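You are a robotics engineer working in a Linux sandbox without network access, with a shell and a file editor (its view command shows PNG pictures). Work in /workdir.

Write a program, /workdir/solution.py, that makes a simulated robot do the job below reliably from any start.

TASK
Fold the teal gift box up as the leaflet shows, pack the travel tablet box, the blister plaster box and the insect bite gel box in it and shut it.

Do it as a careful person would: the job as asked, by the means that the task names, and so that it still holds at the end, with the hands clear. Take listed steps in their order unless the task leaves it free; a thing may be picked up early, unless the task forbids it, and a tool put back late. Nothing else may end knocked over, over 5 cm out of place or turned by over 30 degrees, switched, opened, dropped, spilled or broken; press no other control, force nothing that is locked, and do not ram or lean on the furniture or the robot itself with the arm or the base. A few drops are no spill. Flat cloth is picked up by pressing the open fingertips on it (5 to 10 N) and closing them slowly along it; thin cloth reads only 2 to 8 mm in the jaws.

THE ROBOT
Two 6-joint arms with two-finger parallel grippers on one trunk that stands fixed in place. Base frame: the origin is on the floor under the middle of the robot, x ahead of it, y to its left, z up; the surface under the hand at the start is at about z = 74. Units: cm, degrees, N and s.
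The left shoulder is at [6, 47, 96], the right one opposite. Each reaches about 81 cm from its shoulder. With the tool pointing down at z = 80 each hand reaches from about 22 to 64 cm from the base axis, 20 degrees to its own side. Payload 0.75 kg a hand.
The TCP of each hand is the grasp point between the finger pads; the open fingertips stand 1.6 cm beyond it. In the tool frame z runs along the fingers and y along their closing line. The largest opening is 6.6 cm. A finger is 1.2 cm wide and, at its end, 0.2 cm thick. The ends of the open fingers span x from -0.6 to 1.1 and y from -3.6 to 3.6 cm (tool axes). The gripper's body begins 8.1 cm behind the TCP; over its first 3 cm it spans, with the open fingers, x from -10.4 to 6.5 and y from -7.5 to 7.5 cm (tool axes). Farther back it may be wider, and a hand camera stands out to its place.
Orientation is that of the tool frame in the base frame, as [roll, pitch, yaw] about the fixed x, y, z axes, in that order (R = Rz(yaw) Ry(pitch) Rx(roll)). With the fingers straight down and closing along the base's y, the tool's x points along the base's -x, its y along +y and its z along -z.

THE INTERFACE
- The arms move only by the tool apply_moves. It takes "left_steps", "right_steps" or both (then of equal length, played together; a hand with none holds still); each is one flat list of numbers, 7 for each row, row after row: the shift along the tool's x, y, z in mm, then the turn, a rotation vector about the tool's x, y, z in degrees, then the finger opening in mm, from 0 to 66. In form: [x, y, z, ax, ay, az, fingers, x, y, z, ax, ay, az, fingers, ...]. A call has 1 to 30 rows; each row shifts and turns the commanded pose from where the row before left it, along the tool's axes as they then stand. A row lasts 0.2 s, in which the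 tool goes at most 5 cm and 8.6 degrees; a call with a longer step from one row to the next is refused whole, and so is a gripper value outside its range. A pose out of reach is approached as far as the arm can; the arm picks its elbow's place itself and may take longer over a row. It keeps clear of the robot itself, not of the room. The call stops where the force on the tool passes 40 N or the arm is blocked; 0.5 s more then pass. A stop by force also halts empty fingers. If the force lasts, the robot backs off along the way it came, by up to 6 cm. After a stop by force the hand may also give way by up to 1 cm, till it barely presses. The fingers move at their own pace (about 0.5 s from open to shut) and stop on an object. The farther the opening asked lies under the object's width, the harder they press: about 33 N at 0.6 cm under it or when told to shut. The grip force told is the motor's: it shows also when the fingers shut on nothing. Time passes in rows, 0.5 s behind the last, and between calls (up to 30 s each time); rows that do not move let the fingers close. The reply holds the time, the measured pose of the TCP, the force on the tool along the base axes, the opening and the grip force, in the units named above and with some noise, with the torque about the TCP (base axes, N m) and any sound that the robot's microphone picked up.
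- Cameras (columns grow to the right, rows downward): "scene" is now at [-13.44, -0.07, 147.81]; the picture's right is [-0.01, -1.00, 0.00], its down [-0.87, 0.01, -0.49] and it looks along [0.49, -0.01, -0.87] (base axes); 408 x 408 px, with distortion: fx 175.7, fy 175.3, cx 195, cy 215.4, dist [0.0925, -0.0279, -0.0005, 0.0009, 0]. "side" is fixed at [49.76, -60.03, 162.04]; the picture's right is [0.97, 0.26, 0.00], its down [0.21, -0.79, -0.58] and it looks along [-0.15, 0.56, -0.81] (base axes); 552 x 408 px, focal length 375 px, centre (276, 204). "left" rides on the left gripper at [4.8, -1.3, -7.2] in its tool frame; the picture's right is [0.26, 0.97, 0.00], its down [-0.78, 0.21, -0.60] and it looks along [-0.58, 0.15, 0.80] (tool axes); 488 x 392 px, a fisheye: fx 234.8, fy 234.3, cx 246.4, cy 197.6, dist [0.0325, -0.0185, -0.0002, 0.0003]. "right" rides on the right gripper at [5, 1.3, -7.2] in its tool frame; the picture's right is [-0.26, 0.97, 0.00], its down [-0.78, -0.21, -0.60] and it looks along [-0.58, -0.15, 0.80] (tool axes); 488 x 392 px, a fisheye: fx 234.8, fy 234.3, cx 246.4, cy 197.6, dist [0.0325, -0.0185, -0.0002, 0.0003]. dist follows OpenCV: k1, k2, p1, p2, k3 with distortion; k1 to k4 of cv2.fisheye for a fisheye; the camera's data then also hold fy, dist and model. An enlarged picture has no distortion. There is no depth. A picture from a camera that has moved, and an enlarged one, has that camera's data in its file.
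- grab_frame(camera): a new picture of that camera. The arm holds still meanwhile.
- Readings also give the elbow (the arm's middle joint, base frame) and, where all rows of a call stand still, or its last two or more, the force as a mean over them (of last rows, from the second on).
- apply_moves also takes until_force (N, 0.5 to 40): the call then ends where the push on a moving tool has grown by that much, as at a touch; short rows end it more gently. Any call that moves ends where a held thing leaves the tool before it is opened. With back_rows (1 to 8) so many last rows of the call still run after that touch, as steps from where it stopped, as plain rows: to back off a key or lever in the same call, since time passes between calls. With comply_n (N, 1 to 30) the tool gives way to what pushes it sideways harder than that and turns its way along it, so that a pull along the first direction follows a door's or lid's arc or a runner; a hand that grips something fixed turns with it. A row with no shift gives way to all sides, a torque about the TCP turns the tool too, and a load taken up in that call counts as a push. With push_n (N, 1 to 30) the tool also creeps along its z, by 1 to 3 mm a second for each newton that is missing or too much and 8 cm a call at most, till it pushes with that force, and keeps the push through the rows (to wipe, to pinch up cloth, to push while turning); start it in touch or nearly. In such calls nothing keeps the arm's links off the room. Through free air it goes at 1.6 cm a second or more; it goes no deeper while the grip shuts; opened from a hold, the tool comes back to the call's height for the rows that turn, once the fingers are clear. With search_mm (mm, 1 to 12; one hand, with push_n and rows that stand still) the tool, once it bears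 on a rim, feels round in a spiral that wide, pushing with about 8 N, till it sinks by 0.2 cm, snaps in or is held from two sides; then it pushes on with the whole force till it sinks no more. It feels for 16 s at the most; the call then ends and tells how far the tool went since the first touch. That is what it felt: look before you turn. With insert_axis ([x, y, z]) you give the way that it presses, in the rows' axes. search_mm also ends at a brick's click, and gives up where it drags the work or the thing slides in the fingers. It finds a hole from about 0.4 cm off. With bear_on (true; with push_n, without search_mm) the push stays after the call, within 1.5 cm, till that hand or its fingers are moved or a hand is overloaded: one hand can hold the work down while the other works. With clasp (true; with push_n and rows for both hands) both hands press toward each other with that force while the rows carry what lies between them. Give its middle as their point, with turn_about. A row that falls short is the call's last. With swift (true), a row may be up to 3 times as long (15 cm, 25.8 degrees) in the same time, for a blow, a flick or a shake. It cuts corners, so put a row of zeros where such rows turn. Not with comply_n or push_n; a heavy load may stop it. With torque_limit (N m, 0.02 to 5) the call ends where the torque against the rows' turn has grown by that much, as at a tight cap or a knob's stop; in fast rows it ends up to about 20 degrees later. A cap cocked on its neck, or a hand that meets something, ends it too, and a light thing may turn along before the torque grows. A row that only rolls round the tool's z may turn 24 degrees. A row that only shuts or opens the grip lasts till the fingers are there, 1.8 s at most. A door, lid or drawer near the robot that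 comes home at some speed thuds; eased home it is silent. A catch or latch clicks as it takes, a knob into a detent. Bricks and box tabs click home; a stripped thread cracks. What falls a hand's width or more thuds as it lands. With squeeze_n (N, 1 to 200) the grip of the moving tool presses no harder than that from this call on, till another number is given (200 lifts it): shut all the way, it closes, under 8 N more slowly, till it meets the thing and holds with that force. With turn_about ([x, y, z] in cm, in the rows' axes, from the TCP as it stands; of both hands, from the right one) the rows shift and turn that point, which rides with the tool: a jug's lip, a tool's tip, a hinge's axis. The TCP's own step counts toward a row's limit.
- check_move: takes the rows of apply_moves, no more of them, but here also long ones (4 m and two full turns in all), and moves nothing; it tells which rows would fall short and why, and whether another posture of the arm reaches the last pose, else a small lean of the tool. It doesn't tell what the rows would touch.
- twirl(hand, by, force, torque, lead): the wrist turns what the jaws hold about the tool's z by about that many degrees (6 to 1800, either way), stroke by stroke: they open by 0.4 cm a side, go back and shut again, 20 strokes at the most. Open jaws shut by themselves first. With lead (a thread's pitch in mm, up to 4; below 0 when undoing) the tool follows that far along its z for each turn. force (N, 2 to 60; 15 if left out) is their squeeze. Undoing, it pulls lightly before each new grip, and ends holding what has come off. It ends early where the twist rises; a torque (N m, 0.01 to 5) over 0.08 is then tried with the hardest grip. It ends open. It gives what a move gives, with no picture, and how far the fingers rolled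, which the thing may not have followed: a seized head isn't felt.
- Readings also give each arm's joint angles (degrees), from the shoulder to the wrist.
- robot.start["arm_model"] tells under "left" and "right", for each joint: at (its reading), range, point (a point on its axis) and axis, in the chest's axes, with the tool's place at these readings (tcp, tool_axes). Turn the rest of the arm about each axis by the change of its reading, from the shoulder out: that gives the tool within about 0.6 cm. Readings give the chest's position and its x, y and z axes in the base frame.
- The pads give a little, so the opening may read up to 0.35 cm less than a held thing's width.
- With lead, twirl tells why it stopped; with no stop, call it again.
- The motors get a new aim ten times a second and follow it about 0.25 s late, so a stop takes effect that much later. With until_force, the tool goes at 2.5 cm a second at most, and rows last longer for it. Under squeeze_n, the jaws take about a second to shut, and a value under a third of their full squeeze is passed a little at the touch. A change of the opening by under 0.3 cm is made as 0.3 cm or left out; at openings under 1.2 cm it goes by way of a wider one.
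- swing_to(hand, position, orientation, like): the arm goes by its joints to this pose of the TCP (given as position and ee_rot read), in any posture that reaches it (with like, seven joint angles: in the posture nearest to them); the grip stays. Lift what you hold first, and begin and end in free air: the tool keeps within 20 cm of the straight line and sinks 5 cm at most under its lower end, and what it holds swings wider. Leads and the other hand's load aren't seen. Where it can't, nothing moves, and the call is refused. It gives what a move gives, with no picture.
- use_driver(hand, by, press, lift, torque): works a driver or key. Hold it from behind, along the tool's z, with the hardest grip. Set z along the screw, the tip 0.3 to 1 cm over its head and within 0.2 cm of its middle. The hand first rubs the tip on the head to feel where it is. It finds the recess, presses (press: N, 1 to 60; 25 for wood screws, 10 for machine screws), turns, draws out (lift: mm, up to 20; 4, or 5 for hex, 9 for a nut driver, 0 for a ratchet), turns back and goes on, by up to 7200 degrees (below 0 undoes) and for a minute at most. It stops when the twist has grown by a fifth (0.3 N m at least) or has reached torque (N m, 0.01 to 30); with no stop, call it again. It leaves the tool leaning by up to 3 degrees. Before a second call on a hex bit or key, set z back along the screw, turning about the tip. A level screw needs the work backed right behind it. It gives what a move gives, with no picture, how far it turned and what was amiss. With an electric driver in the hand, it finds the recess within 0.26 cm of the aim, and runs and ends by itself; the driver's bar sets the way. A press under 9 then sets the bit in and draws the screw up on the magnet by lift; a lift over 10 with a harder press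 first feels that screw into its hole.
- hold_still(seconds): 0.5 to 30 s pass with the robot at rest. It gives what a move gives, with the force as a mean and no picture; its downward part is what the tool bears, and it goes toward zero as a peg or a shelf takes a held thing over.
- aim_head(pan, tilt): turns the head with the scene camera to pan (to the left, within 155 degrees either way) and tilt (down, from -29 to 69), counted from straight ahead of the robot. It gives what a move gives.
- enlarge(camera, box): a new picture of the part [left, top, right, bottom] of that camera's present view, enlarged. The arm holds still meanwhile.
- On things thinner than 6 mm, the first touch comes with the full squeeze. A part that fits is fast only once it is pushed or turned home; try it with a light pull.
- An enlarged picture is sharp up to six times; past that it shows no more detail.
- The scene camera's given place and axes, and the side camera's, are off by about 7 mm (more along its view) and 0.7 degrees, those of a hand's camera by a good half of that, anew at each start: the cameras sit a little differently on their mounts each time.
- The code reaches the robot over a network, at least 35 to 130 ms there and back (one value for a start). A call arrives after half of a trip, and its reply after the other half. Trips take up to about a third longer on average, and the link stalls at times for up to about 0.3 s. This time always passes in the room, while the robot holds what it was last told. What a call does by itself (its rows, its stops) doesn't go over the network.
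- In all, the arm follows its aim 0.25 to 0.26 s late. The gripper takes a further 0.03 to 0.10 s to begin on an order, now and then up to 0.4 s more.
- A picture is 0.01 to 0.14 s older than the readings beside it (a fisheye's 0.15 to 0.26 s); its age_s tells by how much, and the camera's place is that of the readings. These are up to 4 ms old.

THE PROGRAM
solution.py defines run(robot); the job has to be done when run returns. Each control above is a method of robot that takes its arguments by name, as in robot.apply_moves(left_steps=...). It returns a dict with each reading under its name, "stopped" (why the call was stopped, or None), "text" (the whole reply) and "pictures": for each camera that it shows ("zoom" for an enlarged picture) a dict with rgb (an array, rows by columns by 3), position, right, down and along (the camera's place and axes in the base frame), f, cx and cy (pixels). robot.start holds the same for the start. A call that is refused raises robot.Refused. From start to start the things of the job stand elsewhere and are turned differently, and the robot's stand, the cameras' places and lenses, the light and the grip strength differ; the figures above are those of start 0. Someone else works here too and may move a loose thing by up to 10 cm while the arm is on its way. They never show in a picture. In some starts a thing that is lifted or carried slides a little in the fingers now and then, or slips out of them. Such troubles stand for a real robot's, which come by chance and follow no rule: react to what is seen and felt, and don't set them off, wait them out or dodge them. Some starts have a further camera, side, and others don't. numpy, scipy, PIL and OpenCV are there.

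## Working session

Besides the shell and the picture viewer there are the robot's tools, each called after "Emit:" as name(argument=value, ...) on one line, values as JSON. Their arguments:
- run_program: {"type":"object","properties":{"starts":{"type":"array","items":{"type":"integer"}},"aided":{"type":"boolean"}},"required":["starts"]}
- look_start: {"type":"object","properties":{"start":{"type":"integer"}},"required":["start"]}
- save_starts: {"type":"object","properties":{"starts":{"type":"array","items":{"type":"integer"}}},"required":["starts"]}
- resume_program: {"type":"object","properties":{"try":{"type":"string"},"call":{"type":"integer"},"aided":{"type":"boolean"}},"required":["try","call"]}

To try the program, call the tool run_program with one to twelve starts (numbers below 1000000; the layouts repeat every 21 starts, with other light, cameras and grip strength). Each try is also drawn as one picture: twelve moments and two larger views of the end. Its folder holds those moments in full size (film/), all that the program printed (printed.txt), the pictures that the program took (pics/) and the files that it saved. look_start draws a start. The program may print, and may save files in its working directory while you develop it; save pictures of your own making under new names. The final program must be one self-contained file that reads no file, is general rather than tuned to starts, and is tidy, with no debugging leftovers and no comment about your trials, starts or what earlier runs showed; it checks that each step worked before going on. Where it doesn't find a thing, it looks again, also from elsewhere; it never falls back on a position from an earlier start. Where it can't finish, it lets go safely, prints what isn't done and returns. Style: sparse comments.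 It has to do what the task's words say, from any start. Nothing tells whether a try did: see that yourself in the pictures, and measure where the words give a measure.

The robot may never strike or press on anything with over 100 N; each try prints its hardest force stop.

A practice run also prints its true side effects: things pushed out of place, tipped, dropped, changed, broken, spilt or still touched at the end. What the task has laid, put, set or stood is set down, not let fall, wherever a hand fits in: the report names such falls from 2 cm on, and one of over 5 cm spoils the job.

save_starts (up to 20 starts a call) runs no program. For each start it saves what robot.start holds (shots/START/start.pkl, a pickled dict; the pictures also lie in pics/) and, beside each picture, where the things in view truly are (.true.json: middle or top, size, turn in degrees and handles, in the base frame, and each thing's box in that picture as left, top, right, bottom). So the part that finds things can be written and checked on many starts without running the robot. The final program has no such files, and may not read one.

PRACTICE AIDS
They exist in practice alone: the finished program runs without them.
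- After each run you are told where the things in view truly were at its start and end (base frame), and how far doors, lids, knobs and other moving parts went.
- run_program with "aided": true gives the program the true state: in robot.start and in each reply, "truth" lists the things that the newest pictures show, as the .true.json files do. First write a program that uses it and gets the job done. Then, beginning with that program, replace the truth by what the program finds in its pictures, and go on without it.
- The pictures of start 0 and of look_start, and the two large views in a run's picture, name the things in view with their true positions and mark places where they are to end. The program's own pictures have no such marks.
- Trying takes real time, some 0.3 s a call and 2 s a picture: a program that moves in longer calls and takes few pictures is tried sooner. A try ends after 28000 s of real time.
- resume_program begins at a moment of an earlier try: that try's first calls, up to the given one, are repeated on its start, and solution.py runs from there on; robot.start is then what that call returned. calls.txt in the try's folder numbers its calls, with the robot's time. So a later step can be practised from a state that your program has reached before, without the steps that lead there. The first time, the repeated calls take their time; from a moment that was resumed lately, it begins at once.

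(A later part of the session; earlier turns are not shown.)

Emit:
run_program(starts=[4200,4201,4202,4203,4204,4205,4206,4207,4208,4209,4210,4211])

```text
start 4200: the program ran to its end; ended at 1151 s after 572 calls; force stops 0; side effects: none; picture: runs/095_start4200/film.png
truly, at the start (base frame, cm): teal gift box middle [38.7, 1.0, 74.1], turned 152.0 degrees; travel tablet box middle [56.6, 23.7, 74.9], turned -24.0 degrees; teal gift box inside top [38.7, 0.9, 74.3], turned 152.0 degrees; blister plaster box middle [52.3, 39.0, 74.8], turned 78.0 degrees; insect bite gel box middle [39.5, -39.9, 75.0], turned -15.0 degrees; teal gift box back wall middle [34.1, -7.9, 74.1], turned to -0.0 degrees (shut 90.0, open 0.0); teal gift box lid middle [29.6, -16.3, 74.1], turned to -0.0 degrees (shut 90.0, open 0.0); teal gift box left lid wing middle [38.3, -21.3, 74.1], turned to 0.0 degrees (shut 90.0, open 0.0); teal gift box left back ear middle [43.9, -13.0, 74.1], turned to 0.0 degrees (shut 90.0, open 0.0); teal gift box right lid wing middle [20.6, -11.9, 74.1], turned to 0.0 degrees (shut 90.0, open 0.0); teal gift box right back ear middle [24.3, -2.7, 74.1], turned to 0.0 degrees (shut 90.0, open 0.0); teal gift box lid flap middle [25.4, -24.4, 74.1], turned to 0.0 degrees (shut 90.0, open 0.0); teal gift box right front ear middle [33.7, 15.2, 74.1], turned to -0.0 degrees (shut 90.0, open 0.0); teal gift box left side middle [48.5, -4.1, 74.1], turned to 0.0 degrees (shut 90.0, open 0.0); teal gift box right side middle [28.9, 6.2, 74.1], turned to 0.0 degrees (shut 90.0, open 0.0); teal gift box front wall middle [43.4, 10.0, 74.1], turned to -0.0 degrees (shut 90.0, open 0.0)
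truly, at the end (base frame, cm): teal gift box middle [40.5, 3.3, 74.1], turned 176.0 degrees; travel tablet box middle [35.9, 3.1, 75.2], turned -95.0 degrees; teal gift box inside top [40.5, 3.2, 74.3], turned 176.0 degrees; blister plaster box middle [45.2, 2.7, 75.1], turned -94.0 degrees; insect bite gel box middle [40.5, 3.5, 75.3], turned 86.0 degrees; teal gift box wall top middle [41.1, 10.7, 79.0], turned to 90.3 degrees (shut 90.0, open 0.0); teal gift box right front ear middle [35.4, 11.1, 76.5], turned to 89.6 degrees (shut 90.0, open 0.0); teal gift box front wall middle [41.1, 11.0, 76.6], turned to 89.4 degrees (shut 90.0, open 0.0); teal gift box inner wall middle [41.0, 10.3, 76.6], turned to 89.0 degrees (shut 90.0, open 0.0); teal gift box lid flap middle [41.0, 9.8, 77.0], turned to 86.8 degrees (shut 90.0, open 0.0); teal gift box left front ear middle [46.7, 10.2, 76.5], turned to 89.6 degrees (shut 90.0, open 0.0); zinc capsule box middle [41.9, -84.1, 111.0], turned -90.0 degrees; camomile tea box middle [42.5, -84.5, 84.0], turned -90.0 degrees; teal gift box back wall middle [39.9, -4.4, 76.6], turned to 87.4 degrees (shut 90.0, open 0.0); teal gift box right side middle [32.0, 4.0, 76.6], turned to 91.3 degrees (shut 90.0, open 0.0); teal gift box lid middle [40.5, 2.6, 78.9], turned to 92.7 degrees (shut 90.0, open 0.0)
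truly, parts that move: teal gift box back wall turns from 90 (shut) to 0 (open) degrees: -0 at the start, -0 to 90.6 on the way, 87.4 at the end; teal gift box lid turns from 90 (shut) to 0 (open) degrees: -0 at the start, -11.2 to 92.7 on the way, 92.7 at the end; teal gift box left lid wing turns from 90 (shut) to 0 (open) degrees: 0 at the start, -0.2 to 172 on the way, 97.4 at the end; teal gift box left back ear turns from 90 (shut) to 0 (open) degrees: 0 at the start, -66 to 167.1 on the way, 89.5 at the end; teal gift box right lid wing turns from 90 (shut) to 0 (open) degrees: 0 at the start, 0 to 172 on the way, 94 at the end; teal gift box right back ear turns from 90 (shut) to 0 (open) degrees: 0 at the start, -75.7 to 170.3 on the way, 89.5 at the end; teal gift box lid flap turns from 90 (shut) to 0 (open) degrees: 0 at the start, -22.2 to 103.1 on the way, 86.8 at the end; teal gift box right front ear turns from 90 (shut) to 0 (open) degrees: -0 at the start, -75.7 to 163.4 on the way, 89.6 at the end
The gift box is folded, packed and shut.

start 4201: the program ran to its end; ended at 1169 s after 589 calls; force stops 1, the hardest at 40 N; side effects: none; picture: runs/095_start4201/film.png
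truly, at the start (base frame, cm): teal gift box middle [42.4, 13.4, 74.1], turned 159.0 degrees; travel tablet box middle [35.6, 54.2, 74.9], turned 132.0 degrees; teal gift box inside top [42.4, 13.2, 74.3], turned 159.0 degrees; blister plaster box middle [57.5, 41.5, 74.8], turned 110.0 degrees; insect bite gel box middle [49.1, -31.0, 75.0], turned -4.0 degrees; teal gift box right lid wing middle [25.8, -1.5, 74.1], turned to 0.0 degrees (shut 90.0, open 0.0); teal gift box lid middle [35.3, -4.9, 74.1], turned to -0.0 degrees (shut 90.0, open 0.0); teal gift box right back ear middle [28.5, 8.1, 74.1], turned to 0.0 degrees (shut 90.0, open 0.0); teal gift box back wall middle [38.7, 4.0, 74.1], turned to -0.0 degrees (shut 90.0, open 0.0); teal gift box lid flap middle [32.0, -13.4, 74.1], turned to 0.0 degrees (shut 90.0, open 0.0); teal gift box left lid wing middle [44.5, -8.8, 74.1], turned to 0.0 degrees (shut 90.0, open 0.0); teal gift box right side middle [32.1, 17.4, 74.1], turned to 0.0 degrees (shut 90.0, open 0.0); teal gift box left back ear middle [49.1, 0.0, 74.1], turned to 0.0 degrees (shut 90.0, open 0.0); teal gift box right front ear middle [35.8, 26.9, 74.1], turned to -0.0 degrees (shut 90.0, open 0.0); teal gift box left side middle [52.7, 9.4, 74.1], turned to 0.0 degrees (shut 90.0, open 0.0); teal gift box wall top middle [47.1, 25.3, 74.1], turned to -0.0 degrees (shut 90.0, open 0.0)
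truly, at the end (base frame, cm): teal gift box middle [42.4, 3.5, 74.1], turned 175.0 degrees; travel tablet box middle [37.3, 3.4, 75.2], turned 84.0 degrees; teal gift box inside top [42.4, 3.3, 74.3], turned 175.0 degrees; blister plaster box middle [46.8, 2.7, 75.1], turned 85.0 degrees; insect bite gel box middle [42.0, 3.4, 75.3], turned 85.0 degrees; camomile tea box middle [42.5, -74.5, 84.0], turned -90.0 degrees; camomile tea box middle [49.8, -74.5, 84.0], turned -90.0 degrees; teal gift box wall top middle [43.0, 10.8, 79.0], turned to 90.1 degrees (shut 90.0, open 0.0); teal gift box right front ear middle [37.3, 11.3, 76.6], turned to 89.6 degrees (shut 90.0, open 0.0); teal gift box front wall middle [43.0, 11.2, 76.6], turned to 89.4 degrees (shut 90.0, open 0.0); teal gift box inner wall middle [43.0, 10.4, 76.6], turned to 89.0 degrees (shut 90.0, open 0.0); teal gift box lid flap middle [42.9, 10.0, 77.0], turned to 87.0 degrees (shut 90.0, open 0.0); teal gift box left front ear middle [48.7, 10.3, 76.5], turned to 89.6 degrees (shut 90.0, open 0.0); teal gift box back wall middle [41.7, -4.2, 76.6], turned to 87.4 degrees (shut 90.0, open 0.0); teal gift box right back ear middle [35.8, -3.3, 76.6], turned to 89.4 degrees (shut 90.0, open 0.0); teal gift box left back ear middle [47.6, -4.3, 76.5], turned to 89.5 degrees (shut 90.0, open 0.0)
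truly, parts that move: teal gift box right lid wing turns from 90 (shut) to 0 (open) degrees: 0 at the start, -0.3 to 172 on the way, 93.3 at the end; teal gift box lid turns from 90 (shut) to 0 (open) degrees: -0 at the start, -6.8 to 92.6 on the way, 92.6 at the end; teal gift box right back ear turns from 90 (shut) to 0 (open) degrees: 0 at the start, -34.1 to 162.1 on the way, 89.4 at the end; teal gift box back wall turns from 90 (shut) to 0 (open) degrees: -0 at the start, -0 to 90.5 on the way, 87.4 at the end; teal gift box lid flap turns from 90 (shut) to 0 (open) degrees: 0 at the start, -24.9 to 103.7 on the way, 87 at the end; teal gift box left lid wing turns from 90 (shut) to 0 (open) degrees: 0 at the start, 0 to 172 on the way, 93.9 at the end; teal gift box right side turns from 90 (shut) to 0 (open) degrees: 0 at the start, 0 to 148.4 on the way, 89.2 at the end; teal gift box left back ear turns from 90 (shut) to 0 (open) degrees: 0 at the start, -63.3 to 167.2 on the way, 89.5 at the end
Trouble in rolling the front wall into its slots: stopped in row 1 (left hand): the force on the tool passed its limit at 40 N (the readings are from after the stop); the commanded pose is now the measured one
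The gift box is folded, packed and shut.

start 4202: the program ran to its end; ended at 1136 s after 542 calls; force stops 0; side effects: none; picture: runs/095_start4202/film.png
truly, at the start (base frame, cm): teal gift box middle [46.1, -2.9, 74.1], turned -172.0 degrees; travel tablet box middle [46.4, 24.7, 74.9], turned -97.0 degrees; teal gift box inside top [46.1, -3.1, 74.3], turned -172.0 degrees; blister plaster box middle [56.5, 35.2, 74.8], turned 12.0 degrees; insect bite gel box middle [62.9, -39.7, 75.0], turned 103.0 degrees; teal gift box inner wall middle [43.9, 12.5, 74.1], turned to 0.0 degrees (shut 90.0, open 0.0); teal gift box wall top middle [44.3, 9.8, 74.1], turned to -0.0 degrees (shut 90.0, open 0.0); teal gift box front wall middle [44.7, 7.1, 74.1], turned to -0.0 degrees (shut 90.0, open 0.0); teal gift box right front ear middle [33.7, 5.7, 74.1], turned to -0.0 degrees (shut 90.0, open 0.0); teal gift box left front ear middle [55.6, 8.8, 74.1], turned to -0.0 degrees (shut 90.0, open 0.0); teal gift box right side middle [35.1, -4.4, 74.1], turned to 0.0 degrees (shut 90.0, open 0.0); teal gift box left side middle [57.0, -1.4, 74.1], turned to 0.0 degrees (shut 90.0, open 0.0); teal gift box right back ear middle [36.5, -14.4, 74.1], turned to 0.0 degrees (shut 90.0, open 0.0); teal gift box back wall middle [47.4, -12.9, 74.1], turned to -0.0 degrees (shut 90.0, open 0.0); teal gift box right lid wing middle [38.9, -24.0, 74.1], turned to 0.0 degrees (shut 90.0, open 0.0); teal gift box left back ear middle [58.4, -11.3, 74.1], turned to 0.0 degrees (shut 90.0, open 0.0)
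truly, at the end (base frame, cm): teal gift box middle [41.6, 2.4, 74.1], turned 178.0 degrees; travel tablet box middle [36.5, 2.1, 75.2], turned -93.0 degrees; teal gift box inside top [41.6, 2.2, 74.3], turned 178.0 degrees; blister plaster box middle [45.9, 1.6, 75.1], turned -93.0 degrees; insect bite gel box middle [41.2, 2.0, 75.3], turned -92.0 degrees; teal gift box wall top middle [41.9, 9.7, 78.9], turned to 91.0 degrees (shut 90.0, open 0.0); teal gift box right front ear middle [36.1, 9.9, 76.6], turned to 89.6 degrees (shut 90.0, open 0.0); teal gift box front wall middle [41.9, 10.1, 76.6], turned to 89.4 degrees (shut 90.0, open 0.0); teal gift box inner wall middle [41.9, 9.4, 76.6], turned to 88.1 degrees (shut 90.0, open 0.0); teal gift box lid flap middle [41.8, 8.9, 77.0], turned to 86.9 degrees (shut 90.0, open 0.0); teal gift box left front ear middle [47.5, 9.5, 76.5], turned to 89.6 degrees (shut 90.0, open 0.0); teal gift box back wall middle [41.3, -5.4, 76.6], turned to 87.4 degrees (shut 90.0, open 0.0); teal gift box right back ear middle [35.4, -4.7, 76.6], turned to 89.4 degrees (shut 90.0, open 0.0)
truly, parts that move: teal gift box inner wall turns from 90 (shut) to 0 (open) degrees: 0 at the start, 0 to 110.6 on the way, 88.1 at the end; teal gift box wall top turns from 90 (shut) to 0 (open) degrees: -0 at the start, -0.1 to 97.9 on the way, 91 at the end; teal gift box front wall turns from 90 (shut) to 0 (open) degrees: -0 at the start, -0.1 to 90.5 on the way, 89.4 at the end; teal gift box right front ear turns from 90 (shut) to 0 (open) degrees: -0 at the start, -31.3 to 170.8 on the way, 89.6 at the end; teal gift box left front ear turns from 90 (shut) to 0 (open) degrees: -0 at the start, -71.7 to 165.1 on the way, 89.6 at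 the end; teal gift box right side turns from 90 (shut) to 0 (open) degrees: 0 at the start, 0 to 147.8 on the way, 89.4 at the end; teal gift box left side turns from 90 (shut) to 0 (open) degrees: 0 at the start, 0 to 158.7 on the way, 91.5 at the end; teal gift box right back ear turns from 90 (shut) to 0 (open) degrees: 0 at the start, -31.3 to 164.9 on the way, 89.4 at the end
The gift box is folded, packed and shut.

start 4203: the program ran to its end; ended at 1083 s after 516 calls; force stops 0; side effects: none; picture: runs/095_start4203/film.png
truly, at the start (base frame, cm): teal gift box middle [49.6, 5.2, 74.1], turned 169.0 degrees; travel tablet box middle [47.6, 35.7, 74.9], turned 79.0 degrees; teal gift box inside top [49.5, 5.0, 74.3], turned 169.0 degrees; blister plaster box middle [66.0, 35.6, 74.8], turned -155.0 degrees; insect bite gel box middle [61.5, -34.4, 75.0], turned -118.0 degrees; teal gift box right lid wing middle [35.9, -12.4, 74.1], turned to 0.0 degrees (shut 90.0, open 0.0); teal gift box right back ear middle [36.8, -2.5, 74.1], turned to 0.0 degrees (shut 90.0, open 0.0); teal gift box lid middle [45.8, -14.1, 74.1], turned to 0.0 degrees (shut 90.0, open 0.0); teal gift box back wall middle [47.6, -4.7, 74.1], turned to -0.0 degrees (shut 90.0, open 0.0); teal gift box right side middle [38.7, 7.3, 74.1], turned to 0.0 degrees (shut 90.0, open 0.0); teal gift box lid flap middle [44.0, -23.0, 74.1], turned to 0.0 degrees (shut 90.0, open 0.0); teal gift box left lid wing middle [55.6, -16.3, 74.1], turned to 0.0 degrees (shut 90.0, open 0.0); teal gift box left back ear middle [58.5, -6.8, 74.1], turned to 0.0 degrees (shut 90.0, open 0.0); teal gift box right front ear middle [40.7, 17.4, 74.1], turned to -0.0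 degrees (shut 90.0, open 0.0); teal gift box left side middle [60.4, 3.1, 74.1], turned to 0.0 degrees (shut 90.0, open 0.0); teal gift box front wall middle [51.5, 15.1, 74.1], turned to -0.0 degrees (shut 90.0, open 0.0)
truly, at the end (base frame, cm): teal gift box middle [41.8, 3.2, 74.1], turned 177.0 degrees; travel tablet box middle [36.9, 3.0, 75.2], turned 87.0 degrees; teal gift box inside top [41.7, 3.1, 74.3], turned 177.0 degrees; blister plaster box middle [46.4, 2.8, 75.1], turned 86.0 degrees; insect bite gel box middle [41.7, 3.5, 75.3], turned -95.0 degrees; teal gift box wall top middle [42.2, 10.6, 79.0], turned to 90.1 degrees (shut 90.0, open 0.0); teal gift box right front ear middle [36.4, 10.9, 76.5], turned to 89.6 degrees (shut 90.0, open 0.0); teal gift box front wall middle [42.2, 10.9, 76.6], turned to 89.4 degrees (shut 90.0, open 0.0); teal gift box inner wall middle [42.1, 10.2, 76.6], turned to 89.1 degrees (shut 90.0, open 0.0); teal gift box lid flap middle [42.1, 9.8, 77.0], turned to 86.8 degrees (shut 90.0, open 0.0); zinc capsule box middle [46.9, -79.1, 111.0], turned -90.0 degrees; camomile tea box middle [47.5, -79.5, 84.0], turned -90.0 degrees; teal gift box left front ear middle [47.9, 10.3, 76.6], turned to 89.6 degrees (shut 90.0, open 0.0); camomile tea box middle [54.8, -79.5, 84.0], turned -90.0 degrees; teal gift box back wall middle [41.3, -4.5, 76.6], turned to 87.4 degrees (shut 90.0, open 0.0); teal gift box right back ear middle [35.4, -3.8, 76.5], turned to 89.4 degrees (shut 90.0, open 0.0)
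truly, parts that move: teal gift box right lid wing turns from 90 (shut) to 0 (open) degrees: 0 at the start, 0 to 172 on the way, 94.2 at the end; teal gift box right back ear turns from 90 (shut) to 0 (open) degrees: 0 at the start, -72.7 to 170.5 on the way, 89.4 at the end; teal gift box lid turns from 90 (shut) to 0 (open) degrees: 0 at the start, -8.1 to 92.7 on the way, 92.7 at the end; teal gift box back wall turns from 90 (shut) to 0 (open) degrees: -0 at the start, -0 to 90.6 on the way, 87.4 at the end; teal gift box right side turns from 90 (shut) to 0 (open) degrees: 0 at the start, 0 to 159.3 on the way, 90.3 at the end; teal gift box lid flap turns from 90 (shut) to 0 (open) degrees: 0 at the start, -26.2 to 104.6 on the way, 86.8 at the end; teal gift box left lid wing turns from 90 (shut) to 0 (open) degrees: 0 at the start, -0.1 to 172 on the way, 93.8 at the end; teal gift box left back ear turns from 90 (shut) to 0 (open) degrees: 0 at the start, -39.3 to 164.5 on the way, 89.4 at the end
Trouble in shutting the lid: the box has moved
The gift box is folded, packed and shut.

start 4204: the program ran to its end; ended at 1213 s after 591 calls; force stops 0; side effects: none; picture: runs/095_start4204/film.png
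truly, at the start (base frame, cm): teal gift box middle [48.9, 2.4, 74.1], turned 177.0 degrees; travel tablet box middle [44.0, 29.1, 74.9], turned 67.0 degrees; teal gift box inside top [48.9, 2.3, 74.3], turned 177.0 degrees; blister plaster box middle [67.9, 20.1, 74.8], turned 62.0 degrees; insect bite gel box middle [49.2, -40.9, 75.0], turned -48.0 degrees; teal gift box right lid wing middle [38.0, -17.0, 74.1], turned to 0.0 degrees (shut 90.0, open 0.0); teal gift box right back ear middle [37.5, -7.1, 74.1], turned to 0.0 degrees (shut 90.0, open 0.0); teal gift box lid middle [48.0, -17.2, 74.1], turned to 0.0 degrees (shut 90.0, open 0.0); teal gift box back wall middle [48.5, -7.6, 74.1], turned to -0.0 degrees (shut 90.0, open 0.0); teal gift box right side middle [37.9, 3.0, 74.1], turned to 0.0 degrees (shut 90.0, open 0.0); teal gift box lid flap middle [47.6, -26.3, 74.1], turned to 0.0 degrees (shut 90.0, open 0.0); teal gift box right front ear middle [38.4, 13.2, 74.1], turned to -0.0 degrees (shut 90.0, open 0.0); teal gift box left lid wing middle [58.1, -17.9, 74.1], turned to 0.0 degrees (shut 90.0, open 0.0); teal gift box wall top middle [49.5, 15.2, 74.1], turned to -0.0 degrees (shut 90.0, open 0.0); teal gift box inner wall middle [49.7, 17.9, 74.1], turned to 0.0 degrees (shut 90.0, open 0.0); teal gift box front wall middle [49.4, 12.5, 74.1], turned to -0.0 degrees (shut 90.0, open 0.0)
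truly, at the end (base frame, cm): teal gift box middle [43.8, 3.9, 74.1], turned 177.0 degrees; travel tablet box middle [38.9, 3.8, 75.2], turned 87.0 degrees; teal gift box inside top [43.8, 3.7, 74.3], turned 177.0 degrees; blister plaster box middle [48.1, 3.3, 75.1], turned -93.0 degrees; insect bite gel box middle [43.4, 3.4, 75.3], turned 88.0 degrees; teal gift box wall top middle [44.1, 11.2, 79.0], turned to 90.5 degrees (shut 90.0, open 0.0); teal gift box right front ear middle [38.5, 11.5, 76.5], turned to 89.6 degrees (shut 90.0, open 0.0); teal gift box front wall middle [44.1, 11.6, 76.6], turned to 89.4 degrees (shut 90.0, open 0.0); teal gift box inner wall middle [44.1, 10.9, 76.6], turned to 88.6 degrees (shut 90.0, open 0.0); teal gift box lid flap middle [44.1, 10.4, 77.0], turned to 86.9 degrees (shut 90.0, open 0.0); teal gift box left front ear middle [49.8, 11.0, 76.5], turned to 89.6 degrees (shut 90.0, open 0.0); teal gift box right side middle [35.2, 4.3, 76.6], turned to 91.5 degrees (shut 90.0, open 0.0); teal gift box right lid wing middle [35.7, 3.8, 77.1], turned to 95.0 degrees (shut 90.0, open 0.0); teal gift box lid middle [43.7, 3.2, 78.9], turned to 92.7 degrees (shut 90.0, open 0.0); teal gift box back wall middle [43.4, -3.9, 76.6], turned to 87.4 degrees (shut 90.0, open 0.0)
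truly, parts that move: teal gift box right lid wing turns from 90 (shut) to 0 (open) degrees: 0 at the start, 0 to 172 on the way, 95 at the end; teal gift box right back ear turns from 90 (shut) to 0 (open) degrees: 0 at the start, -77.1 to 165.3 on the way, 89.5 at the end; teal gift box lid turns from 90 (shut) to 0 (open) degrees: 0 at the start, -7.5 to 92.7 on the way, 92.7 at the end; teal gift box back wall turns from 90 (shut) to 0 (open) degrees: -0 at the start, -0 to 90.6 on the way, 87.4 at the end; teal gift box right side turns from 90 (shut) to 0 (open) degrees: 0 at the start, 0 to 160.8 on the way, 91.5 at the end; teal gift box lid flap turns from 90 (shut) to 0 (open) degrees: 0 at the start, -24.4 to 103.3 on the way, 86.9 at the end; teal gift box right front ear turns from 90 (shut) to 0 (open) degrees: -0 at the start, -78 to 169.7 on the way, 89.6 at the end; teal gift box left lid wing turns from 90 (shut) to 0 (open) degrees: 0 at the start, -0.1 to 172 on the way, 94.7 at the end
The gift box is folded, packed and shut.

start 4205: the program ran to its end; ended at 1189 s after 565 calls; force stops 0; side effects: none; picture: runs/095_start4205/film.png
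truly, at the start (base frame, cm): teal gift box middle [38.8, 5.7, 74.1], turned -174.0 degrees; travel tablet box middle [44.7, 31.7, 74.9], turned 88.0 degrees; teal gift box inside top [38.8, 5.5, 74.3], turned -174.0 degrees; blister plaster box middle [60.3, 36.1, 74.8], turned 69.0 degrees; insect bite gel box middle [46.9, -33.7, 75.0], turned -110.0 degrees; teal gift box inner wall middle [37.3, 21.1, 74.1], turned to 0.0 degrees (shut 90.0, open 0.0); teal gift box wall top middle [37.5, 18.4, 74.1], turned to -0.0 degrees (shut 90.0, open 0.0); teal gift box left front ear middle [48.8, 17.0, 74.1], turned to -0.0 degrees (shut 90.0, open 0.0); teal gift box front wall middle [37.8, 15.7, 74.1], turned to -0.0 degrees (shut 90.0, open 0.0); teal gift box right back ear middle [28.8, -5.4, 74.1], turned to 0.0 degrees (shut 90.0, open 0.0); teal gift box back wall middle [39.8, -4.3, 74.1], turned to -0.0 degrees (shut 90.0, open 0.0); teal gift box right lid wing middle [30.7, -15.1, 74.1], turned to 0.0 degrees (shut 90.0, open 0.0); teal gift box lid middle [40.7, -13.9, 74.1], turned to 0.0 degrees (shut 90.0, open 0.0); teal gift box right side middle [27.8, 4.6, 74.1], turned to 0.0 degrees (shut 90.0, open 0.0); teal gift box lid flap middle [41.6, -22.9, 74.1], turned to 0.0 degrees (shut 90.0, open 0.0); teal gift box left lid wing middle [50.7, -13.2, 74.1], turned to 0.0 degrees (shut 90.0, open 0.0)
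truly, at the end (base frame, cm): teal gift box middle [41.1, 14.4, 74.1], turned -179.0 degrees; travel tablet box middle [36.7, 12.9, 75.2], turned 90.0 degrees; teal gift box inside top [41.1, 14.2, 74.3], turned -179.0 degrees; blister plaster box middle [46.2, 13.3, 75.1], turned -89.0 degrees; insect bite gel box middle [41.4, 13.8, 75.3], turned -90.0 degrees; teal gift box wall top middle [40.9, 21.7, 78.9], turned to 92.9 degrees (shut 90.0, open 0.0); teal gift box right front ear middle [35.2, 21.6, 76.5], turned to 89.6 degrees (shut 90.0, open 0.0); teal gift box front wall middle [40.9, 22.1, 76.6], turned to 89.4 degrees (shut 90.0, open 0.0); teal gift box inner wall middle [40.9, 21.3, 76.6], turned to 86.3 degrees (shut 90.0, open 0.0); teal gift box lid flap middle [40.9, 20.9, 77.0], turned to 86.9 degrees (shut 90.0, open 0.0); teal gift box left front ear middle [46.6, 21.8, 76.5], turned to 89.6 degrees (shut 90.0, open 0.0); teal gift box lid middle [41.1, 13.7, 78.9], turned to 92.7 degrees (shut 90.0, open 0.0); teal gift box right lid wing middle [33.0, 13.8, 77.1], turned to 95.4 degrees (shut 90.0, open 0.0); teal gift box right side middle [32.4, 14.2, 76.6], turned to 90.8 degrees (shut 90.0, open 0.0); teal gift box left lid wing middle [49.1, 14.1, 77.1], turned to 94.9 degrees (shut 90.0, open 0.0); teal gift box left side middle [49.6, 14.5, 76.6], turned to 91.5 degrees (shut 90.0, open 0.0)
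truly, parts that move: teal gift box inner wall turns from 90 (shut) to 0 (open) degrees: 0 at the start, -0.1 to 110 on the way, 86.3 at the end; teal gift box wall top turns from 90 (shut) to 0 (open) degrees: -0 at the start, -0.1 to 98.1 on the way, 92.9 at the end; teal gift box left front ear turns from 90 (shut) to 0 (open) degrees: -0 at the start, -70.2 to 165.7 on the way, 89.6 at the end; teal gift box front wall turns from 90 (shut) to 0 (open) degrees: -0 at the start, -0.1 to 90.5 on the way, 89.4 at the end; teal gift box right back ear turns from 90 (shut) to 0 (open) degrees: 0 at the start, -71.2 to 172 on the way, 89.5 at the end; teal gift box back wall turns from 90 (shut) to 0 (open) degrees: -0 at the start, -0 to 90.6 on the way, 87.2 at the end; teal gift box right lid wing turns from 90 (shut) to 0 (open) degrees: 0 at the start, 0 to 172 on the way, 95.4 at the end; teal gift box lid turns from 90 (shut) to 0 (open) degrees: 0 at the start, -7.1 to 92.7 on the way, 92.7 at the end
The gift box is folded, packed and shut.

start 4206: the program ran to its end; ended at 1213 s after 602 calls; force stops 0; side effects: none; picture: runs/095_start4206/film.png
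truly, at the start (base frame, cm): teal gift box middle [38.4, 3.2, 74.1], turned 169.0 degrees; travel tablet box middle [64.1, 24.3, 74.9], turned 79.0 degrees; teal gift box inside top [38.4, 3.0, 74.3], turned 169.0 degrees; blister plaster box middle [49.1, 29.3, 74.8], turned 139.0 degrees; insect bite gel box middle [41.0, -32.7, 75.0], turned -138.0 degrees; teal gift box lid middle [34.6, -16.0, 74.1], turned to -0.0 degrees (shut 90.0, open 0.0); teal gift box back wall middle [36.4, -6.7, 74.1], turned to -0.0 degrees (shut 90.0, open 0.0); teal gift box right lid wing middle [24.7, -14.4, 74.1], turned to 0.0 degrees (shut 90.0, open 0.0); teal gift box right back ear middle [25.6, -4.5, 74.1], turned to 0.0 degrees (shut 90.0, open 0.0); teal gift box lid flap middle [32.8, -25.0, 74.1], turned to 0.0 degrees (shut 90.0, open 0.0); teal gift box left lid wing middle [44.4, -18.3, 74.1], turned to 0.0 degrees (shut 90.0, open 0.0); teal gift box left back ear middle [47.3, -8.8, 74.1], turned to 0.0 degrees (shut 90.0, open 0.0); teal gift box right front ear middle [29.6, 15.4, 74.1], turned to -0.0 degrees (shut 90.0, open 0.0); teal gift box right side middle [27.6, 5.4, 74.1], turned to 0.0 degrees (shut 90.0, open 0.0); teal gift box front wall middle [40.4, 13.1, 74.1], turned to -0.0 degrees (shut 90.0, open 0.0); teal gift box wall top middle [40.9, 15.8, 74.1], turned to -0.0 degrees (shut 90.0, open 0.0)
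truly, at the end (base frame, cm): teal gift box middle [41.4, 3.5, 74.1], turned 178.0 degrees; travel tablet box middle [37.1, 3.5, 75.2], turned 88.0 degrees; teal gift box inside top [41.4, 3.3, 74.3], turned 178.0 degrees; blister plaster box middle [46.5, 3.5, 75.1], turned 87.0 degrees; insect bite gel box middle [41.5, 3.5, 75.3], turned -91.0 degrees; teal gift box wall top middle [41.7, 10.8, 79.0], turned to 90.0 degrees (shut 90.0, open 0.0); teal gift box right front ear middle [35.9, 11.0, 76.6], turned to 89.6 degrees (shut 90.0, open 0.0); teal gift box front wall middle [41.7, 11.1, 76.6], turned to 89.4 degrees (shut 90.0, open 0.0); teal gift box inner wall middle [41.7, 10.4, 76.6], turned to 89.2 degrees (shut 90.0, open 0.0); teal gift box lid flap middle [41.7, 10.0, 77.1], turned to 87.4 degrees (shut 90.0, open 0.0); teal gift box left front ear middle [47.5, 10.6, 76.6], turned to 89.6 degrees (shut 90.0, open 0.0); zinc capsule box middle [41.9, -84.1, 111.0], turned -90.0 degrees; camomile tea box middle [42.5, -84.5, 84.0], turned -90.0 degrees; teal gift box lid middle [41.4, 2.8, 79.0], turned to 92.2 degrees (shut 90.0, open 0.0); teal gift box right side middle [32.7, 3.8, 76.6], turned to 89.2 degrees (shut 90.0, open 0.0); teal gift box right lid wing middle [33.4, 3.4, 77.2], turned to 95.3 degrees (shut 90.0, open 0.0)
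truly, parts that move: teal gift box lid turns from 90 (shut) to 0 (open) degrees: -0 at the start, -10.1 to 92.2 on the way, 92.2 at the end; teal gift box back wall turns from 90 (shut) to 0 (open) degrees: -0 at the start, -0 to 90.6 on the way, 87.1 at the end; teal gift box right lid wing turns from 90 (shut) to 0 (open) degrees: 0 at the start, 0 to 172 on the way, 95.3 at the end; teal gift box right back ear turns from 90 (shut) to 0 (open) degrees: 0 at the start, -32.4 to 160.3 on the way, 89.4 at the end; teal gift box lid flap turns from 90 (shut) to 0 (open) degrees: 0 at the start, -25.1 to 104.4 on the way, 87.4 at the end; teal gift box left lid wing turns from 90 (shut) to 0 (open) degrees: 0 at the start, -0.1 to 172 on the way, 94.7 at the end; teal gift box left back ear turns from 90 (shut) to 0 (open) degrees: 0 at the start, -65.4 to 172 on the way, 89.4 at the end; teal gift box right front ear turns from 90 (shut) to 0 (open) degrees: -0 at the start, -32.5 to 171.1 on the way, 89.6 at the end
The gift box is folded, packed and shut.

start 4207: the program ran to its end; ended at 1205 s after 610 calls; force stops 0; side effects: none; picture: runs/095_start4207/film.png
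truly, at the start (base frame, cm): teal gift box middle [47.1, -2.2, 74.1], turned 172.0 degrees; travel tablet box middle [46.9, 28.6, 74.9], turned 33.0 degrees; teal gift box inside top [47.1, -2.4, 74.3], turned 172.0 degrees; blister plaster box middle [63.6, 27.2, 74.8], turned 64.0 degrees; insect bite gel box middle [69.9, -42.5, 75.0], turned 100.0 degrees; teal gift box right front ear middle [37.7, 9.5, 74.1], turned to -0.0 degrees (shut 90.0, open 0.0); teal gift box inner wall middle [49.3, 13.2, 74.1], turned to 0.0 degrees (shut 90.0, open 0.0); teal gift box wall top middle [49.0, 10.5, 74.1], turned to -0.0 degrees (shut 90.0, open 0.0); teal gift box front wall middle [48.6, 7.8, 74.1], turned to -0.0 degrees (shut 90.0, open 0.0); teal gift box right side middle [36.2, -0.6, 74.1], turned to -0.0 degrees (shut 90.0, open 0.0); teal gift box left front ear middle [59.5, 6.4, 74.1], turned to -0.0 degrees (shut 90.0, open 0.0); teal gift box right back ear middle [34.8, -10.5, 74.1], turned to 0.0 degrees (shut 90.0, open 0.0); teal gift box right lid wing middle [34.4, -20.5, 74.1], turned to 0.0 degrees (shut 90.0, open 0.0); teal gift box left side middle [58.1, -3.8, 74.1], turned to 0.0 degrees (shut 90.0, open 0.0); teal gift box back wall middle [45.7, -12.2, 74.1], turned to -0.0 degrees (shut 90.0, open 0.0); teal gift box lid middle [44.4, -21.6, 74.1], turned to -0.0 degrees (shut 90.0, open 0.0)
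truly, at the end (base frame, cm): teal gift box middle [43.7, 4.2, 74.1], turned 175.0 degrees; travel tablet box middle [38.9, 3.9, 75.2], turned -96.0 degrees; teal gift box inside top [43.7, 4.0, 74.3], turned 175.0 degrees; blister plaster box middle [48.2, 3.2, 75.1], turned -95.0 degrees; insect bite gel box middle [43.8, 4.3, 75.3], turned -96.0 degrees; face cream pot middle [52.7, 71.7, 110.9], turned -81.0 degrees; teal gift box wall top middle [44.4, 11.5, 78.9], turned to 92.1 degrees (shut 90.0, open 0.0); teal gift box right front ear middle [38.6, 12.0, 76.6], turned to 89.6 degrees (shut 90.0, open 0.0); teal gift box front wall middle [44.4, 11.9, 76.6], turned to 89.4 degrees (shut 90.0, open 0.0); teal gift box inner wall middle [44.3, 11.1, 76.6], turned to 87.0 degrees (shut 90.0, open 0.0); teal gift box lid flap middle [44.3, 10.7, 76.9], turned to 86.8 degrees (shut 90.0, open 0.0); teal gift box left front ear middle [50.0, 11.0, 76.5], turned to 89.6 degrees (shut 90.0, open 0.0); teal gift box right side middle [35.1, 4.9, 76.6], turned to 89.4 degrees (shut 90.0, open 0.0); teal gift box right lid wing middle [35.7, 4.4, 77.1], turned to 94.1 degrees (shut 90.0, open 0.0); teal gift box lid middle [43.7, 3.5, 78.9], turned to 92.8 degrees (shut 90.0, open 0.0); teal gift box back wall middle [43.1, -3.5, 76.6], turned to 87.4 degrees (shut 90.0, open 0.0)
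truly, parts that move: teal gift box right front ear turns from 90 (shut) to 0 (open) degrees: -0 at the start, -41.1 to 172 on the way, 89.6 at the end; teal gift box inner wall turns from 90 (shut) to 0 (open) degrees: 0 at the start, 0 to 109.1 on the way, 87 at the end; teal gift box wall top turns from 90 (shut) to 0 (open) degrees: -0 at the start, -0 to 97.2 on the way, 92.1 at the end; teal gift box front wall turns from 90 (shut) to 0 (open) degrees: -0 at the start, -0 to 90.6 on the way, 89.4 at the end; teal gift box right side turns from 90 (shut) to 0 (open) degrees: -0 at the start, -0 to 150.4 on the way, 89.4 at the end; teal gift box left front ear turns from 90 (shut) to 0 (open) degrees: -0 at the start, -70.3 to 164.1 on the way, 89.6 at the end; teal gift box right back ear turns from 90 (shut) to 0 (open) degrees: 0 at the start, -41.1 to 161.2 on the way, 89.4 at the end; teal gift box right lid wing turns from 90 (shut) to 0 (open) degrees: 0 at the start, -0.1 to 172 on the way, 94.1 at the end
The gift box is folded, packed and shut.

start 4208: the program ran to its end; ended at 1154 s after 576 calls; force stops 0; side effects: none; picture: runs/095_start4208/film.png
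truly, at the start (base frame, cm): teal gift box middle [41.1, 15.3, 74.1], turned -174.0 degrees; travel tablet box middle [52.0, 39.9, 74.9], turned 135.0 degrees; teal gift box inside top [41.1, 15.1, 74.3], turned -174.0 degrees; blister plaster box middle [45.3, 52.2, 74.8], turned -141.0 degrees; insect bite gel box middle [39.3, -27.1, 75.0], turned -64.0 degrees; teal gift box right back ear middle [31.2, 4.2, 74.1], turned to 0.0 degrees (shut 90.0, open 0.0); teal gift box right lid wing middle [33.2, -5.6, 74.1], turned to 0.0 degrees (shut 90.0, open 0.0); teal gift box back wall middle [42.2, 5.3, 74.1], turned to -0.0 degrees (shut 90.0, open 0.0); teal gift box right side middle [30.1, 14.1, 74.1], turned to 0.0 degrees (shut 90.0, open 0.0); teal gift box lid middle [43.2, -4.2, 74.1], turned to 0.0 degrees (shut 90.0, open 0.0); teal gift box lid flap middle [44.1, -13.3, 74.1], turned to 0.0 degrees (shut 90.0, open 0.0); teal gift box left lid wing middle [53.2, -3.5, 74.1], turned to 0.0 degrees (shut 90.0, open 0.0); teal gift box right front ear middle [29.1, 24.3, 74.1], turned to -0.0 degrees (shut 90.0, open 0.0); teal gift box left back ear middle [53.2, 6.4, 74.1], turned to 0.0 degrees (shut 90.0, open 0.0); teal gift box inner wall middle [39.5, 30.7, 74.1], turned to 0.0 degrees (shut 90.0, open 0.0); teal gift box front wall middle [40.1, 25.3, 74.1], turned to -0.0 degrees (shut 90.0, open 0.0)
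truly, at the end (base frame, cm): teal gift box middle [42.0, 3.4, 74.1], turned 178.0 degrees; travel tablet box middle [37.2, 3.3, 75.2], turned 87.0 degrees; teal gift box inside top [42.0, 3.3, 74.3], turned 178.0 degrees; blister plaster box middle [46.4, 2.6, 75.1], turned 87.0 degrees; insect bite gel box middle [41.8, 3.2, 75.3], turned -93.0 degrees; camomile tea box middle [42.5, -74.5, 84.0], turned -90.0 degrees; camomile tea box middle [49.8, -74.5, 84.0], turned -90.0 degrees; teal gift box wall top middle [42.4, 10.8, 78.9], turned to 91.3 degrees (shut 90.0, open 0.0); teal gift box front wall middle [42.4, 11.1, 76.6], turned to 89.4 degrees (shut 90.0, open 0.0); teal gift box inner wall middle [42.3, 10.4, 76.6], turned to 87.9 degrees (shut 90.0, open 0.0); teal gift box lid flap middle [42.3, 10.0, 77.0], turned to 86.9 degrees (shut 90.0, open 0.0); teal gift box left front ear middle [48.0, 10.5, 76.5], turned to 89.6 degrees (shut 90.0, open 0.0); teal gift box back wall middle [41.7, -4.3, 76.6], turned to 87.4 degrees (shut 90.0, open 0.0); teal gift box right back ear middle [35.8, -3.6, 76.6], turned to 89.4 degrees (shut 90.0, open 0.0); teal gift box right side middle [33.4, 3.8, 76.6], turned to 89.4 degrees (shut 90.0, open 0.0)
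truly, parts that move: teal gift box right back ear turns from 90 (shut) to 0 (open) degrees: 0 at the start, -33.5 to 166.4 on the way, 89.4 at the end; teal gift box right lid wing turns from 90 (shut) to 0 (open) degrees: 0 at the start, 0 to 172 on the way, 94 at the end; teal gift box back wall turns from 90 (shut) to 0 (open) degrees: -0 at the start, -0 to 90.5 on the way, 87.4 at the end; teal gift box right side turns from 90 (shut) to 0 (open) degrees: 0 at the start, 0 to 148.3 on the way, 89.4 at the end; teal gift box lid turns from 90 (shut) to 0 (open) degrees: 0 at the start, -9.1 to 92.7 on the way, 92.7 at the end; teal gift box lid flap turns from 90 (shut) to 0 (open) degrees: 0 at the start, -22.8 to 104.6 on the way, 86.9 at the end; teal gift box left lid wing turns from 90 (shut) to 0 (open) degrees: 0 at the start, -0.2 to 172 on the way, 95.5 at the end; teal gift box right front ear turns from 90 (shut) to 0 (open) degrees: -0 at the start, -33.5 to 170.5 on the way, 89.6 at the end
Trouble in packing the blister plaster box: the blister plaster box is not in the jaws
The gift box is folded, packed and shut.

start 4209: the program ran to its end; ended at 1155 s after 563 calls; force stops 0; side effects: none; picture: runs/095_start4209/film.png
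truly, at the start (base frame, cm): teal gift box middle [44.6, -1.8, 74.1], turned 170.0 degrees; travel tablet box middle [43.4, 26.3, 74.9], turned 157.0 degrees; teal gift box inside top [44.6, -2.0, 74.3], turned 170.0 degrees; blister plaster box middle [58.4, 19.7, 74.8], turned 138.0 degrees; insect bite gel box middle [65.8, -37.4, 75.0], turned -162.0 degrees; teal gift box right front ear middle [35.6, 10.2, 74.1], turned to -0.0 degrees (shut 90.0, open 0.0); teal gift box right side middle [33.7, 0.2, 74.1], turned to 0.0 degrees (shut 90.0, open 0.0); teal gift box wall top middle [46.9, 10.8, 74.1], turned to -0.0 degrees (shut 90.0, open 0.0); teal gift box front wall middle [46.4, 8.1, 74.1], turned to -0.0 degrees (shut 90.0, open 0.0); teal gift box inner wall middle [47.4, 13.4, 74.1], turned to 0.0 degrees (shut 90.0, open 0.0); teal gift box lid middle [41.1, -21.1, 74.1], turned to -0.0 degrees (shut 90.0, open 0.0); teal gift box right lid wing middle [31.2, -19.6, 74.1], turned to 0.0 degrees (shut 90.0, open 0.0); teal gift box back wall middle [42.8, -11.7, 74.1], turned to -0.0 degrees (shut 90.0, open 0.0); teal gift box right back ear middle [31.9, -9.7, 74.1], turned to 0.0 degrees (shut 90.0, open 0.0); teal gift box lid flap middle [39.4, -30.1, 74.1], turned to 0.0 degrees (shut 90.0, open 0.0); teal gift box left lid wing middle [50.9, -23.2, 74.1], turned to 0.0 degrees (shut 90.0, open 0.0)
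truly, at the end (base frame, cm): teal gift box middle [41.9, 2.5, 74.1], turned 176.0 degrees; travel tablet box middle [37.4, 2.5, 75.2], turned 84.0 degrees; teal gift box inside top [41.9, 2.3, 74.3], turned 176.0 degrees; blister plaster box middle [46.4, 1.7, 75.1], turned 85.0 degrees; insect bite gel box middle [41.7, 2.2, 75.3], turned -95.0 degrees; face cream pot middle [47.7, 66.7, 110.9], turned -81.0 degrees; teal gift box wall top middle [42.5, 9.8, 78.9], turned to 91.0 degrees (shut 90.0, open 0.0); teal gift box right front ear middle [36.8, 10.3, 76.5], turned to 89.6 degrees (shut 90.0, open 0.0); teal gift box front wall middle [42.5, 10.2, 76.6], turned to 89.4 degrees (shut 90.0, open 0.0); teal gift box inner wall middle [42.4, 9.5, 76.6], turned to 88.3 degrees (shut 90.0, open 0.0); teal gift box lid flap middle [42.4, 9.0, 77.0], turned to 86.8 degrees (shut 90.0, open 0.0); teal gift box left front ear middle [48.1, 9.4, 76.5], turned to 89.6 degrees (shut 90.0, open 0.0); teal gift box back wall middle [41.3, -5.2, 76.6], turned to 87.4 degrees (shut 90.0, open 0.0); teal gift box right side middle [33.3, 3.2, 76.6], turned to 91.3 degrees (shut 90.0, open 0.0); teal gift box right back ear middle [35.5, -4.4, 76.5], turned to 89.5 degrees (shut 90.0, open 0.0); teal gift box right lid wing middle [33.8, 2.7, 77.1], turned to 94.3 degrees (shut 90.0, open 0.0)
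truly, parts that move: teal gift box right front ear turns from 90 (shut) to 0 (open) degrees: -0 at the start, -77.4 to 162.1 on the way, 89.6 at the end; teal gift box right side turns from 90 (shut) to 0 (open) degrees: 0 at the start, 0 to 160.8 on the way, 91.3 at the end; teal gift box wall top turns from 90 (shut) to 0 (open) degrees: -0 at the start, -0 to 97.8 on the way, 91 at the end; teal gift box front wall turns from 90 (shut) to 0 (open) degrees: -0 at the start, -0.1 to 90.5 on the way, 89.4 at the end; teal gift box inner wall turns from 90 (shut) to 0 (open) degrees: 0 at the start, 0 to 110.6 on the way, 88.3 at the end; teal gift box lid turns from 90 (shut) to 0 (open) degrees: -0 at the start, -14.3 to 92.7 on the way, 92.7 at the end; teal gift box right lid wing turns from 90 (shut) to 0 (open) degrees: 0 at the start, 0 to 172 on the way, 94.3 at the end; teal gift box back wall turns from 90 (shut) to 0 (open) degrees: -0 at the start, -0 to 90.5 on the way, 87.4 at the end
The gift box is folded, packed and shut.

start 4210: the program ran to its end; ended at 1240 s after 604 calls; force stops 0; side effects: none; picture: runs/095_start4210/film.png
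truly, at the start (base frame, cm): teal gift box middle [48.0, -17.0, 74.1], turned -4.0 degrees; travel tablet box middle [30.6, 6.5, 74.9], turned -72.0 degrees; teal gift box inside top [48.0, -16.9, 74.3], turned -4.0 degrees; blister plaster box middle [54.9, 25.5, 74.8], turned -36.0 degrees; insect bite gel box middle [42.1, -48.4, 75.0], turned -82.0 degrees; teal gift box left front ear middle [36.3, -26.5, 74.1], turned to -0.0 degrees (shut 90.0, open 0.0); teal gift box wall top middle [47.1, -29.8, 74.1], turned to -0.0 degrees (shut 90.0, open 0.0); teal gift box inner wall middle [47.0, -32.5, 74.1], turned to 0.0 degrees (shut 90.0, open 0.0); teal gift box front wall middle [47.3, -27.1, 74.1], turned to -0.0 degrees (shut 90.0, open 0.0); teal gift box left side middle [37.0, -16.3, 74.1], turned to 0.0 degrees (shut 90.0, open 0.0); teal gift box right front ear middle [58.3, -28.0, 74.1], turned to -0.0 degrees (shut 90.0, open 0.0); teal gift box left lid wing middle [39.3, 3.5, 74.1], turned to 0.0 degrees (shut 90.0, open 0.0); teal gift box left back ear middle [37.7, -6.3, 74.1], turned to 0.0 degrees (shut 90.0, open 0.0); teal gift box right side middle [59.1, -17.8, 74.1], turned to 0.0 degrees (shut 90.0, open 0.0); teal gift box back wall middle [48.7, -7.0, 74.1], turned to -0.0 degrees (shut 90.0, open 0.0); teal gift box lid middle [49.3, 2.5, 74.1], turned to 0.0 degrees (shut 90.0, open 0.0)
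truly, at the end (base frame, cm): teal gift box middle [41.5, -3.0, 74.1], turned 2.0 degrees; travel tablet box middle [36.6, -3.0, 75.2], turned -90.0 degrees; teal gift box inside top [41.5, -2.8, 74.3], turned 2.0 degrees; blister plaster box middle [46.1, -2.8, 75.1], turned -88.0 degrees; insect bite gel box middle [41.2, -2.6, 75.3], turned 93.0 degrees; teal gift box wall top middle [41.8, -10.4, 78.9], turned to 91.3 degrees (shut 90.0, open 0.0); teal gift box left front ear middle [36.1, -10.5, 76.5], turned to 89.6 degrees (shut 90.0, open 0.0); teal gift box front wall middle [41.8, -10.7, 76.6], turned to 89.4 degrees (shut 90.0, open 0.0); teal gift box inner wall middle [41.8, -10.0, 76.6], turned to 87.9 degrees (shut 90.0, open 0.0); teal gift box lid flap middle [41.8, -9.5, 77.0], turned to 86.9 degrees (shut 90.0, open 0.0); teal gift box right front ear middle [47.4, -10.2, 76.5], turned to 89.6 degrees (shut 90.0, open 0.0); teal gift box back wall middle [41.3, 4.7, 76.6], turned to 87.4 degrees (shut 90.0, open 0.0); teal gift box left back ear middle [35.4, 4.1, 76.5], turned to 89.4 degrees (shut 90.0, open 0.0); teal gift box right back ear middle [47.2, 4.5, 76.5], turned to 89.5 degrees (shut 90.0, open 0.0)
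truly, parts that move: teal gift box left front ear turns from 90 (shut) to 0 (open) degrees: -0 at the start, -74.2 to 161.1 on the way, 89.6 at the end; teal gift box wall top turns from 90 (shut) to 0 (open) degrees: -0 at the start, -1.4 to 97.8 on the way, 91.3 at the end; teal gift box inner wall turns from 90 (shut) to 0 (open) degrees: 0 at the start, -0.1 to 109.7 on the way, 87.9 at the end; teal gift box front wall turns from 90 (shut) to 0 (open) degrees: -0 at the start, -0.1 to 90.5 on the way, 89.4 at the end; teal gift box left side turns from 90 (shut) to 0 (open) degrees: 0 at the start, 0 to 159.7 on the way, 90.3 at the end; teal gift box right front ear turns from 90 (shut) to 0 (open) degrees: -0 at the start, -73.5 to 164.8 on the way, 89.6 at the end; teal gift box left lid wing turns from 90 (shut) to 0 (open) degrees: 0 at the start, 0 to 172 on the way, 94.2 at the end; teal gift box left back ear turns from 90 (shut) to 0 (open) degrees: 0 at the start, -74.1 to 165.4 on the way, 89.4 at the end
The gift box is folded, packed and shut.

start 4211: the program ran to its end; ended at 1170 s after 578 calls; force stops 0; side effects: none; picture: runs/095_start4211/film.png
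truly, at the start (base frame, cm): teal gift box middle [44.7, 2.2, 74.1], turned 150.0 degrees; travel tablet box middle [41.5, 29.5, 74.9], turned -120.0 degrees; teal gift box inside top [44.6, 2.1, 74.3], turned 150.0 degrees; blister plaster box middle [56.2, 25.4, 74.8], turned 54.0 degrees; insect bite gel box middle [48.9, -33.2, 75.0], turned 56.0 degrees; teal gift box right lid wing middle [26.0, -10.1, 74.1], turned to 0.0 degrees (shut 90.0, open 0.0); teal gift box right back ear middle [30.1, -1.0, 74.1], turned to 0.0 degrees (shut 90.0, open 0.0); teal gift box lid middle [34.9, -14.8, 74.1], turned to -0.0 degrees (shut 90.0, open 0.0); teal gift box back wall middle [39.7, -6.5, 74.1], turned to -0.0 degrees (shut 90.0, open 0.0); teal gift box lid flap middle [30.4, -22.7, 74.1], turned to 0.0 degrees (shut 90.0, open 0.0); teal gift box right side middle [35.1, 7.7, 74.1], turned to 0.0 degrees (shut 90.0, open 0.0); teal gift box left lid wing middle [43.4, -20.1, 74.1], turned to 0.0 degrees (shut 90.0, open 0.0); teal gift box left back ear middle [49.3, -12.0, 74.1], turned to 0.0 degrees (shut 90.0, open 0.0); teal gift box left side middle [54.3, -3.3, 74.1], turned to 0.0 degrees (shut 90.0, open 0.0); teal gift box right front ear middle [40.2, 16.6, 74.1], turned to -0.0 degrees (shut 90.0, open 0.0); teal gift box front wall middle [49.7, 11.0, 74.1], turned to -0.0 degrees (shut 90.0, open 0.0)
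truly, at the end (base frame, cm): teal gift box middle [42.5, 2.7, 74.1], turned 176.0 degrees; travel tablet box middle [37.4, 2.7, 75.2], turned 85.0 degrees; teal gift box inside top [42.5, 2.5, 74.3], turned 176.0 degrees; blister plaster box middle [46.9, 1.9, 75.1], turned -95.0 degrees; insect bite gel box middle [42.0, 2.5, 75.3], turned 85.0 degrees; teal gift box wall top middle [43.0, 10.0, 79.0], turned to 90.1 degrees (shut 90.0, open 0.0); teal gift box right front ear middle [37.3, 10.5, 76.6], turned to 89.6 degrees (shut 90.0, open 0.0); teal gift box front wall middle [43.1, 10.4, 76.6], turned to 89.4 degrees (shut 90.0, open 0.0); teal gift box inner wall middle [43.0, 9.7, 76.6], turned to 89.2 degrees (shut 90.0, open 0.0); teal gift box lid flap middle [43.0, 9.2, 77.0], turned to 86.9 degrees (shut 90.0, open 0.0); teal gift box left front ear middle [48.8, 9.6, 76.6], turned to 89.6 degrees (shut 90.0, open 0.0); teal gift box back wall middle [41.9, -5.0, 76.6], turned to 87.4 degrees (shut 90.0, open 0.0); teal gift box right back ear middle [35.9, -4.2, 76.6], turned to 89.4 degrees (shut 90.0, open 0.0)
truly, parts that move: teal gift box right lid wing turns from 90 (shut) to 0 (open) degrees: 0 at the start, 0 to 172 on the way, 93.8 at the end; teal gift box right back ear turns from 90 (shut) to 0 (open) degrees: 0 at the start, -28.4 to 165.9 on the way, 89.4 at the end; teal gift box lid turns from 90 (shut) to 0 (open) degrees: -0 at the start, -8.6 to 92.7 on the way, 92.7 at the end; teal gift box back wall turns from 90 (shut) to 0 (open) degrees: -0 at the start, -0 to 90.5 on the way, 87.4 at the end; teal gift box lid flap turns from 90 (shut) to 0 (open) degrees: 0 at the start, -23.1 to 102.9 on the way, 86.9 at the end; teal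 gift box right side turns from 90 (shut) to 0 (open) degrees: 0 at the start, 0 to 147 on the way, 89.2 at the end; teal gift box left lid wing turns from 90 (shut) to 0 (open) degrees: 0 at the start, 0 to 172 on the way, 94.7 at the end; teal gift box left back ear turns from 90 (shut) to 0 (open) degrees: 0 at the start, -65.1 to 165.4 on the way, 89.4 at the end
The gift box is folded, packed and shut.
```

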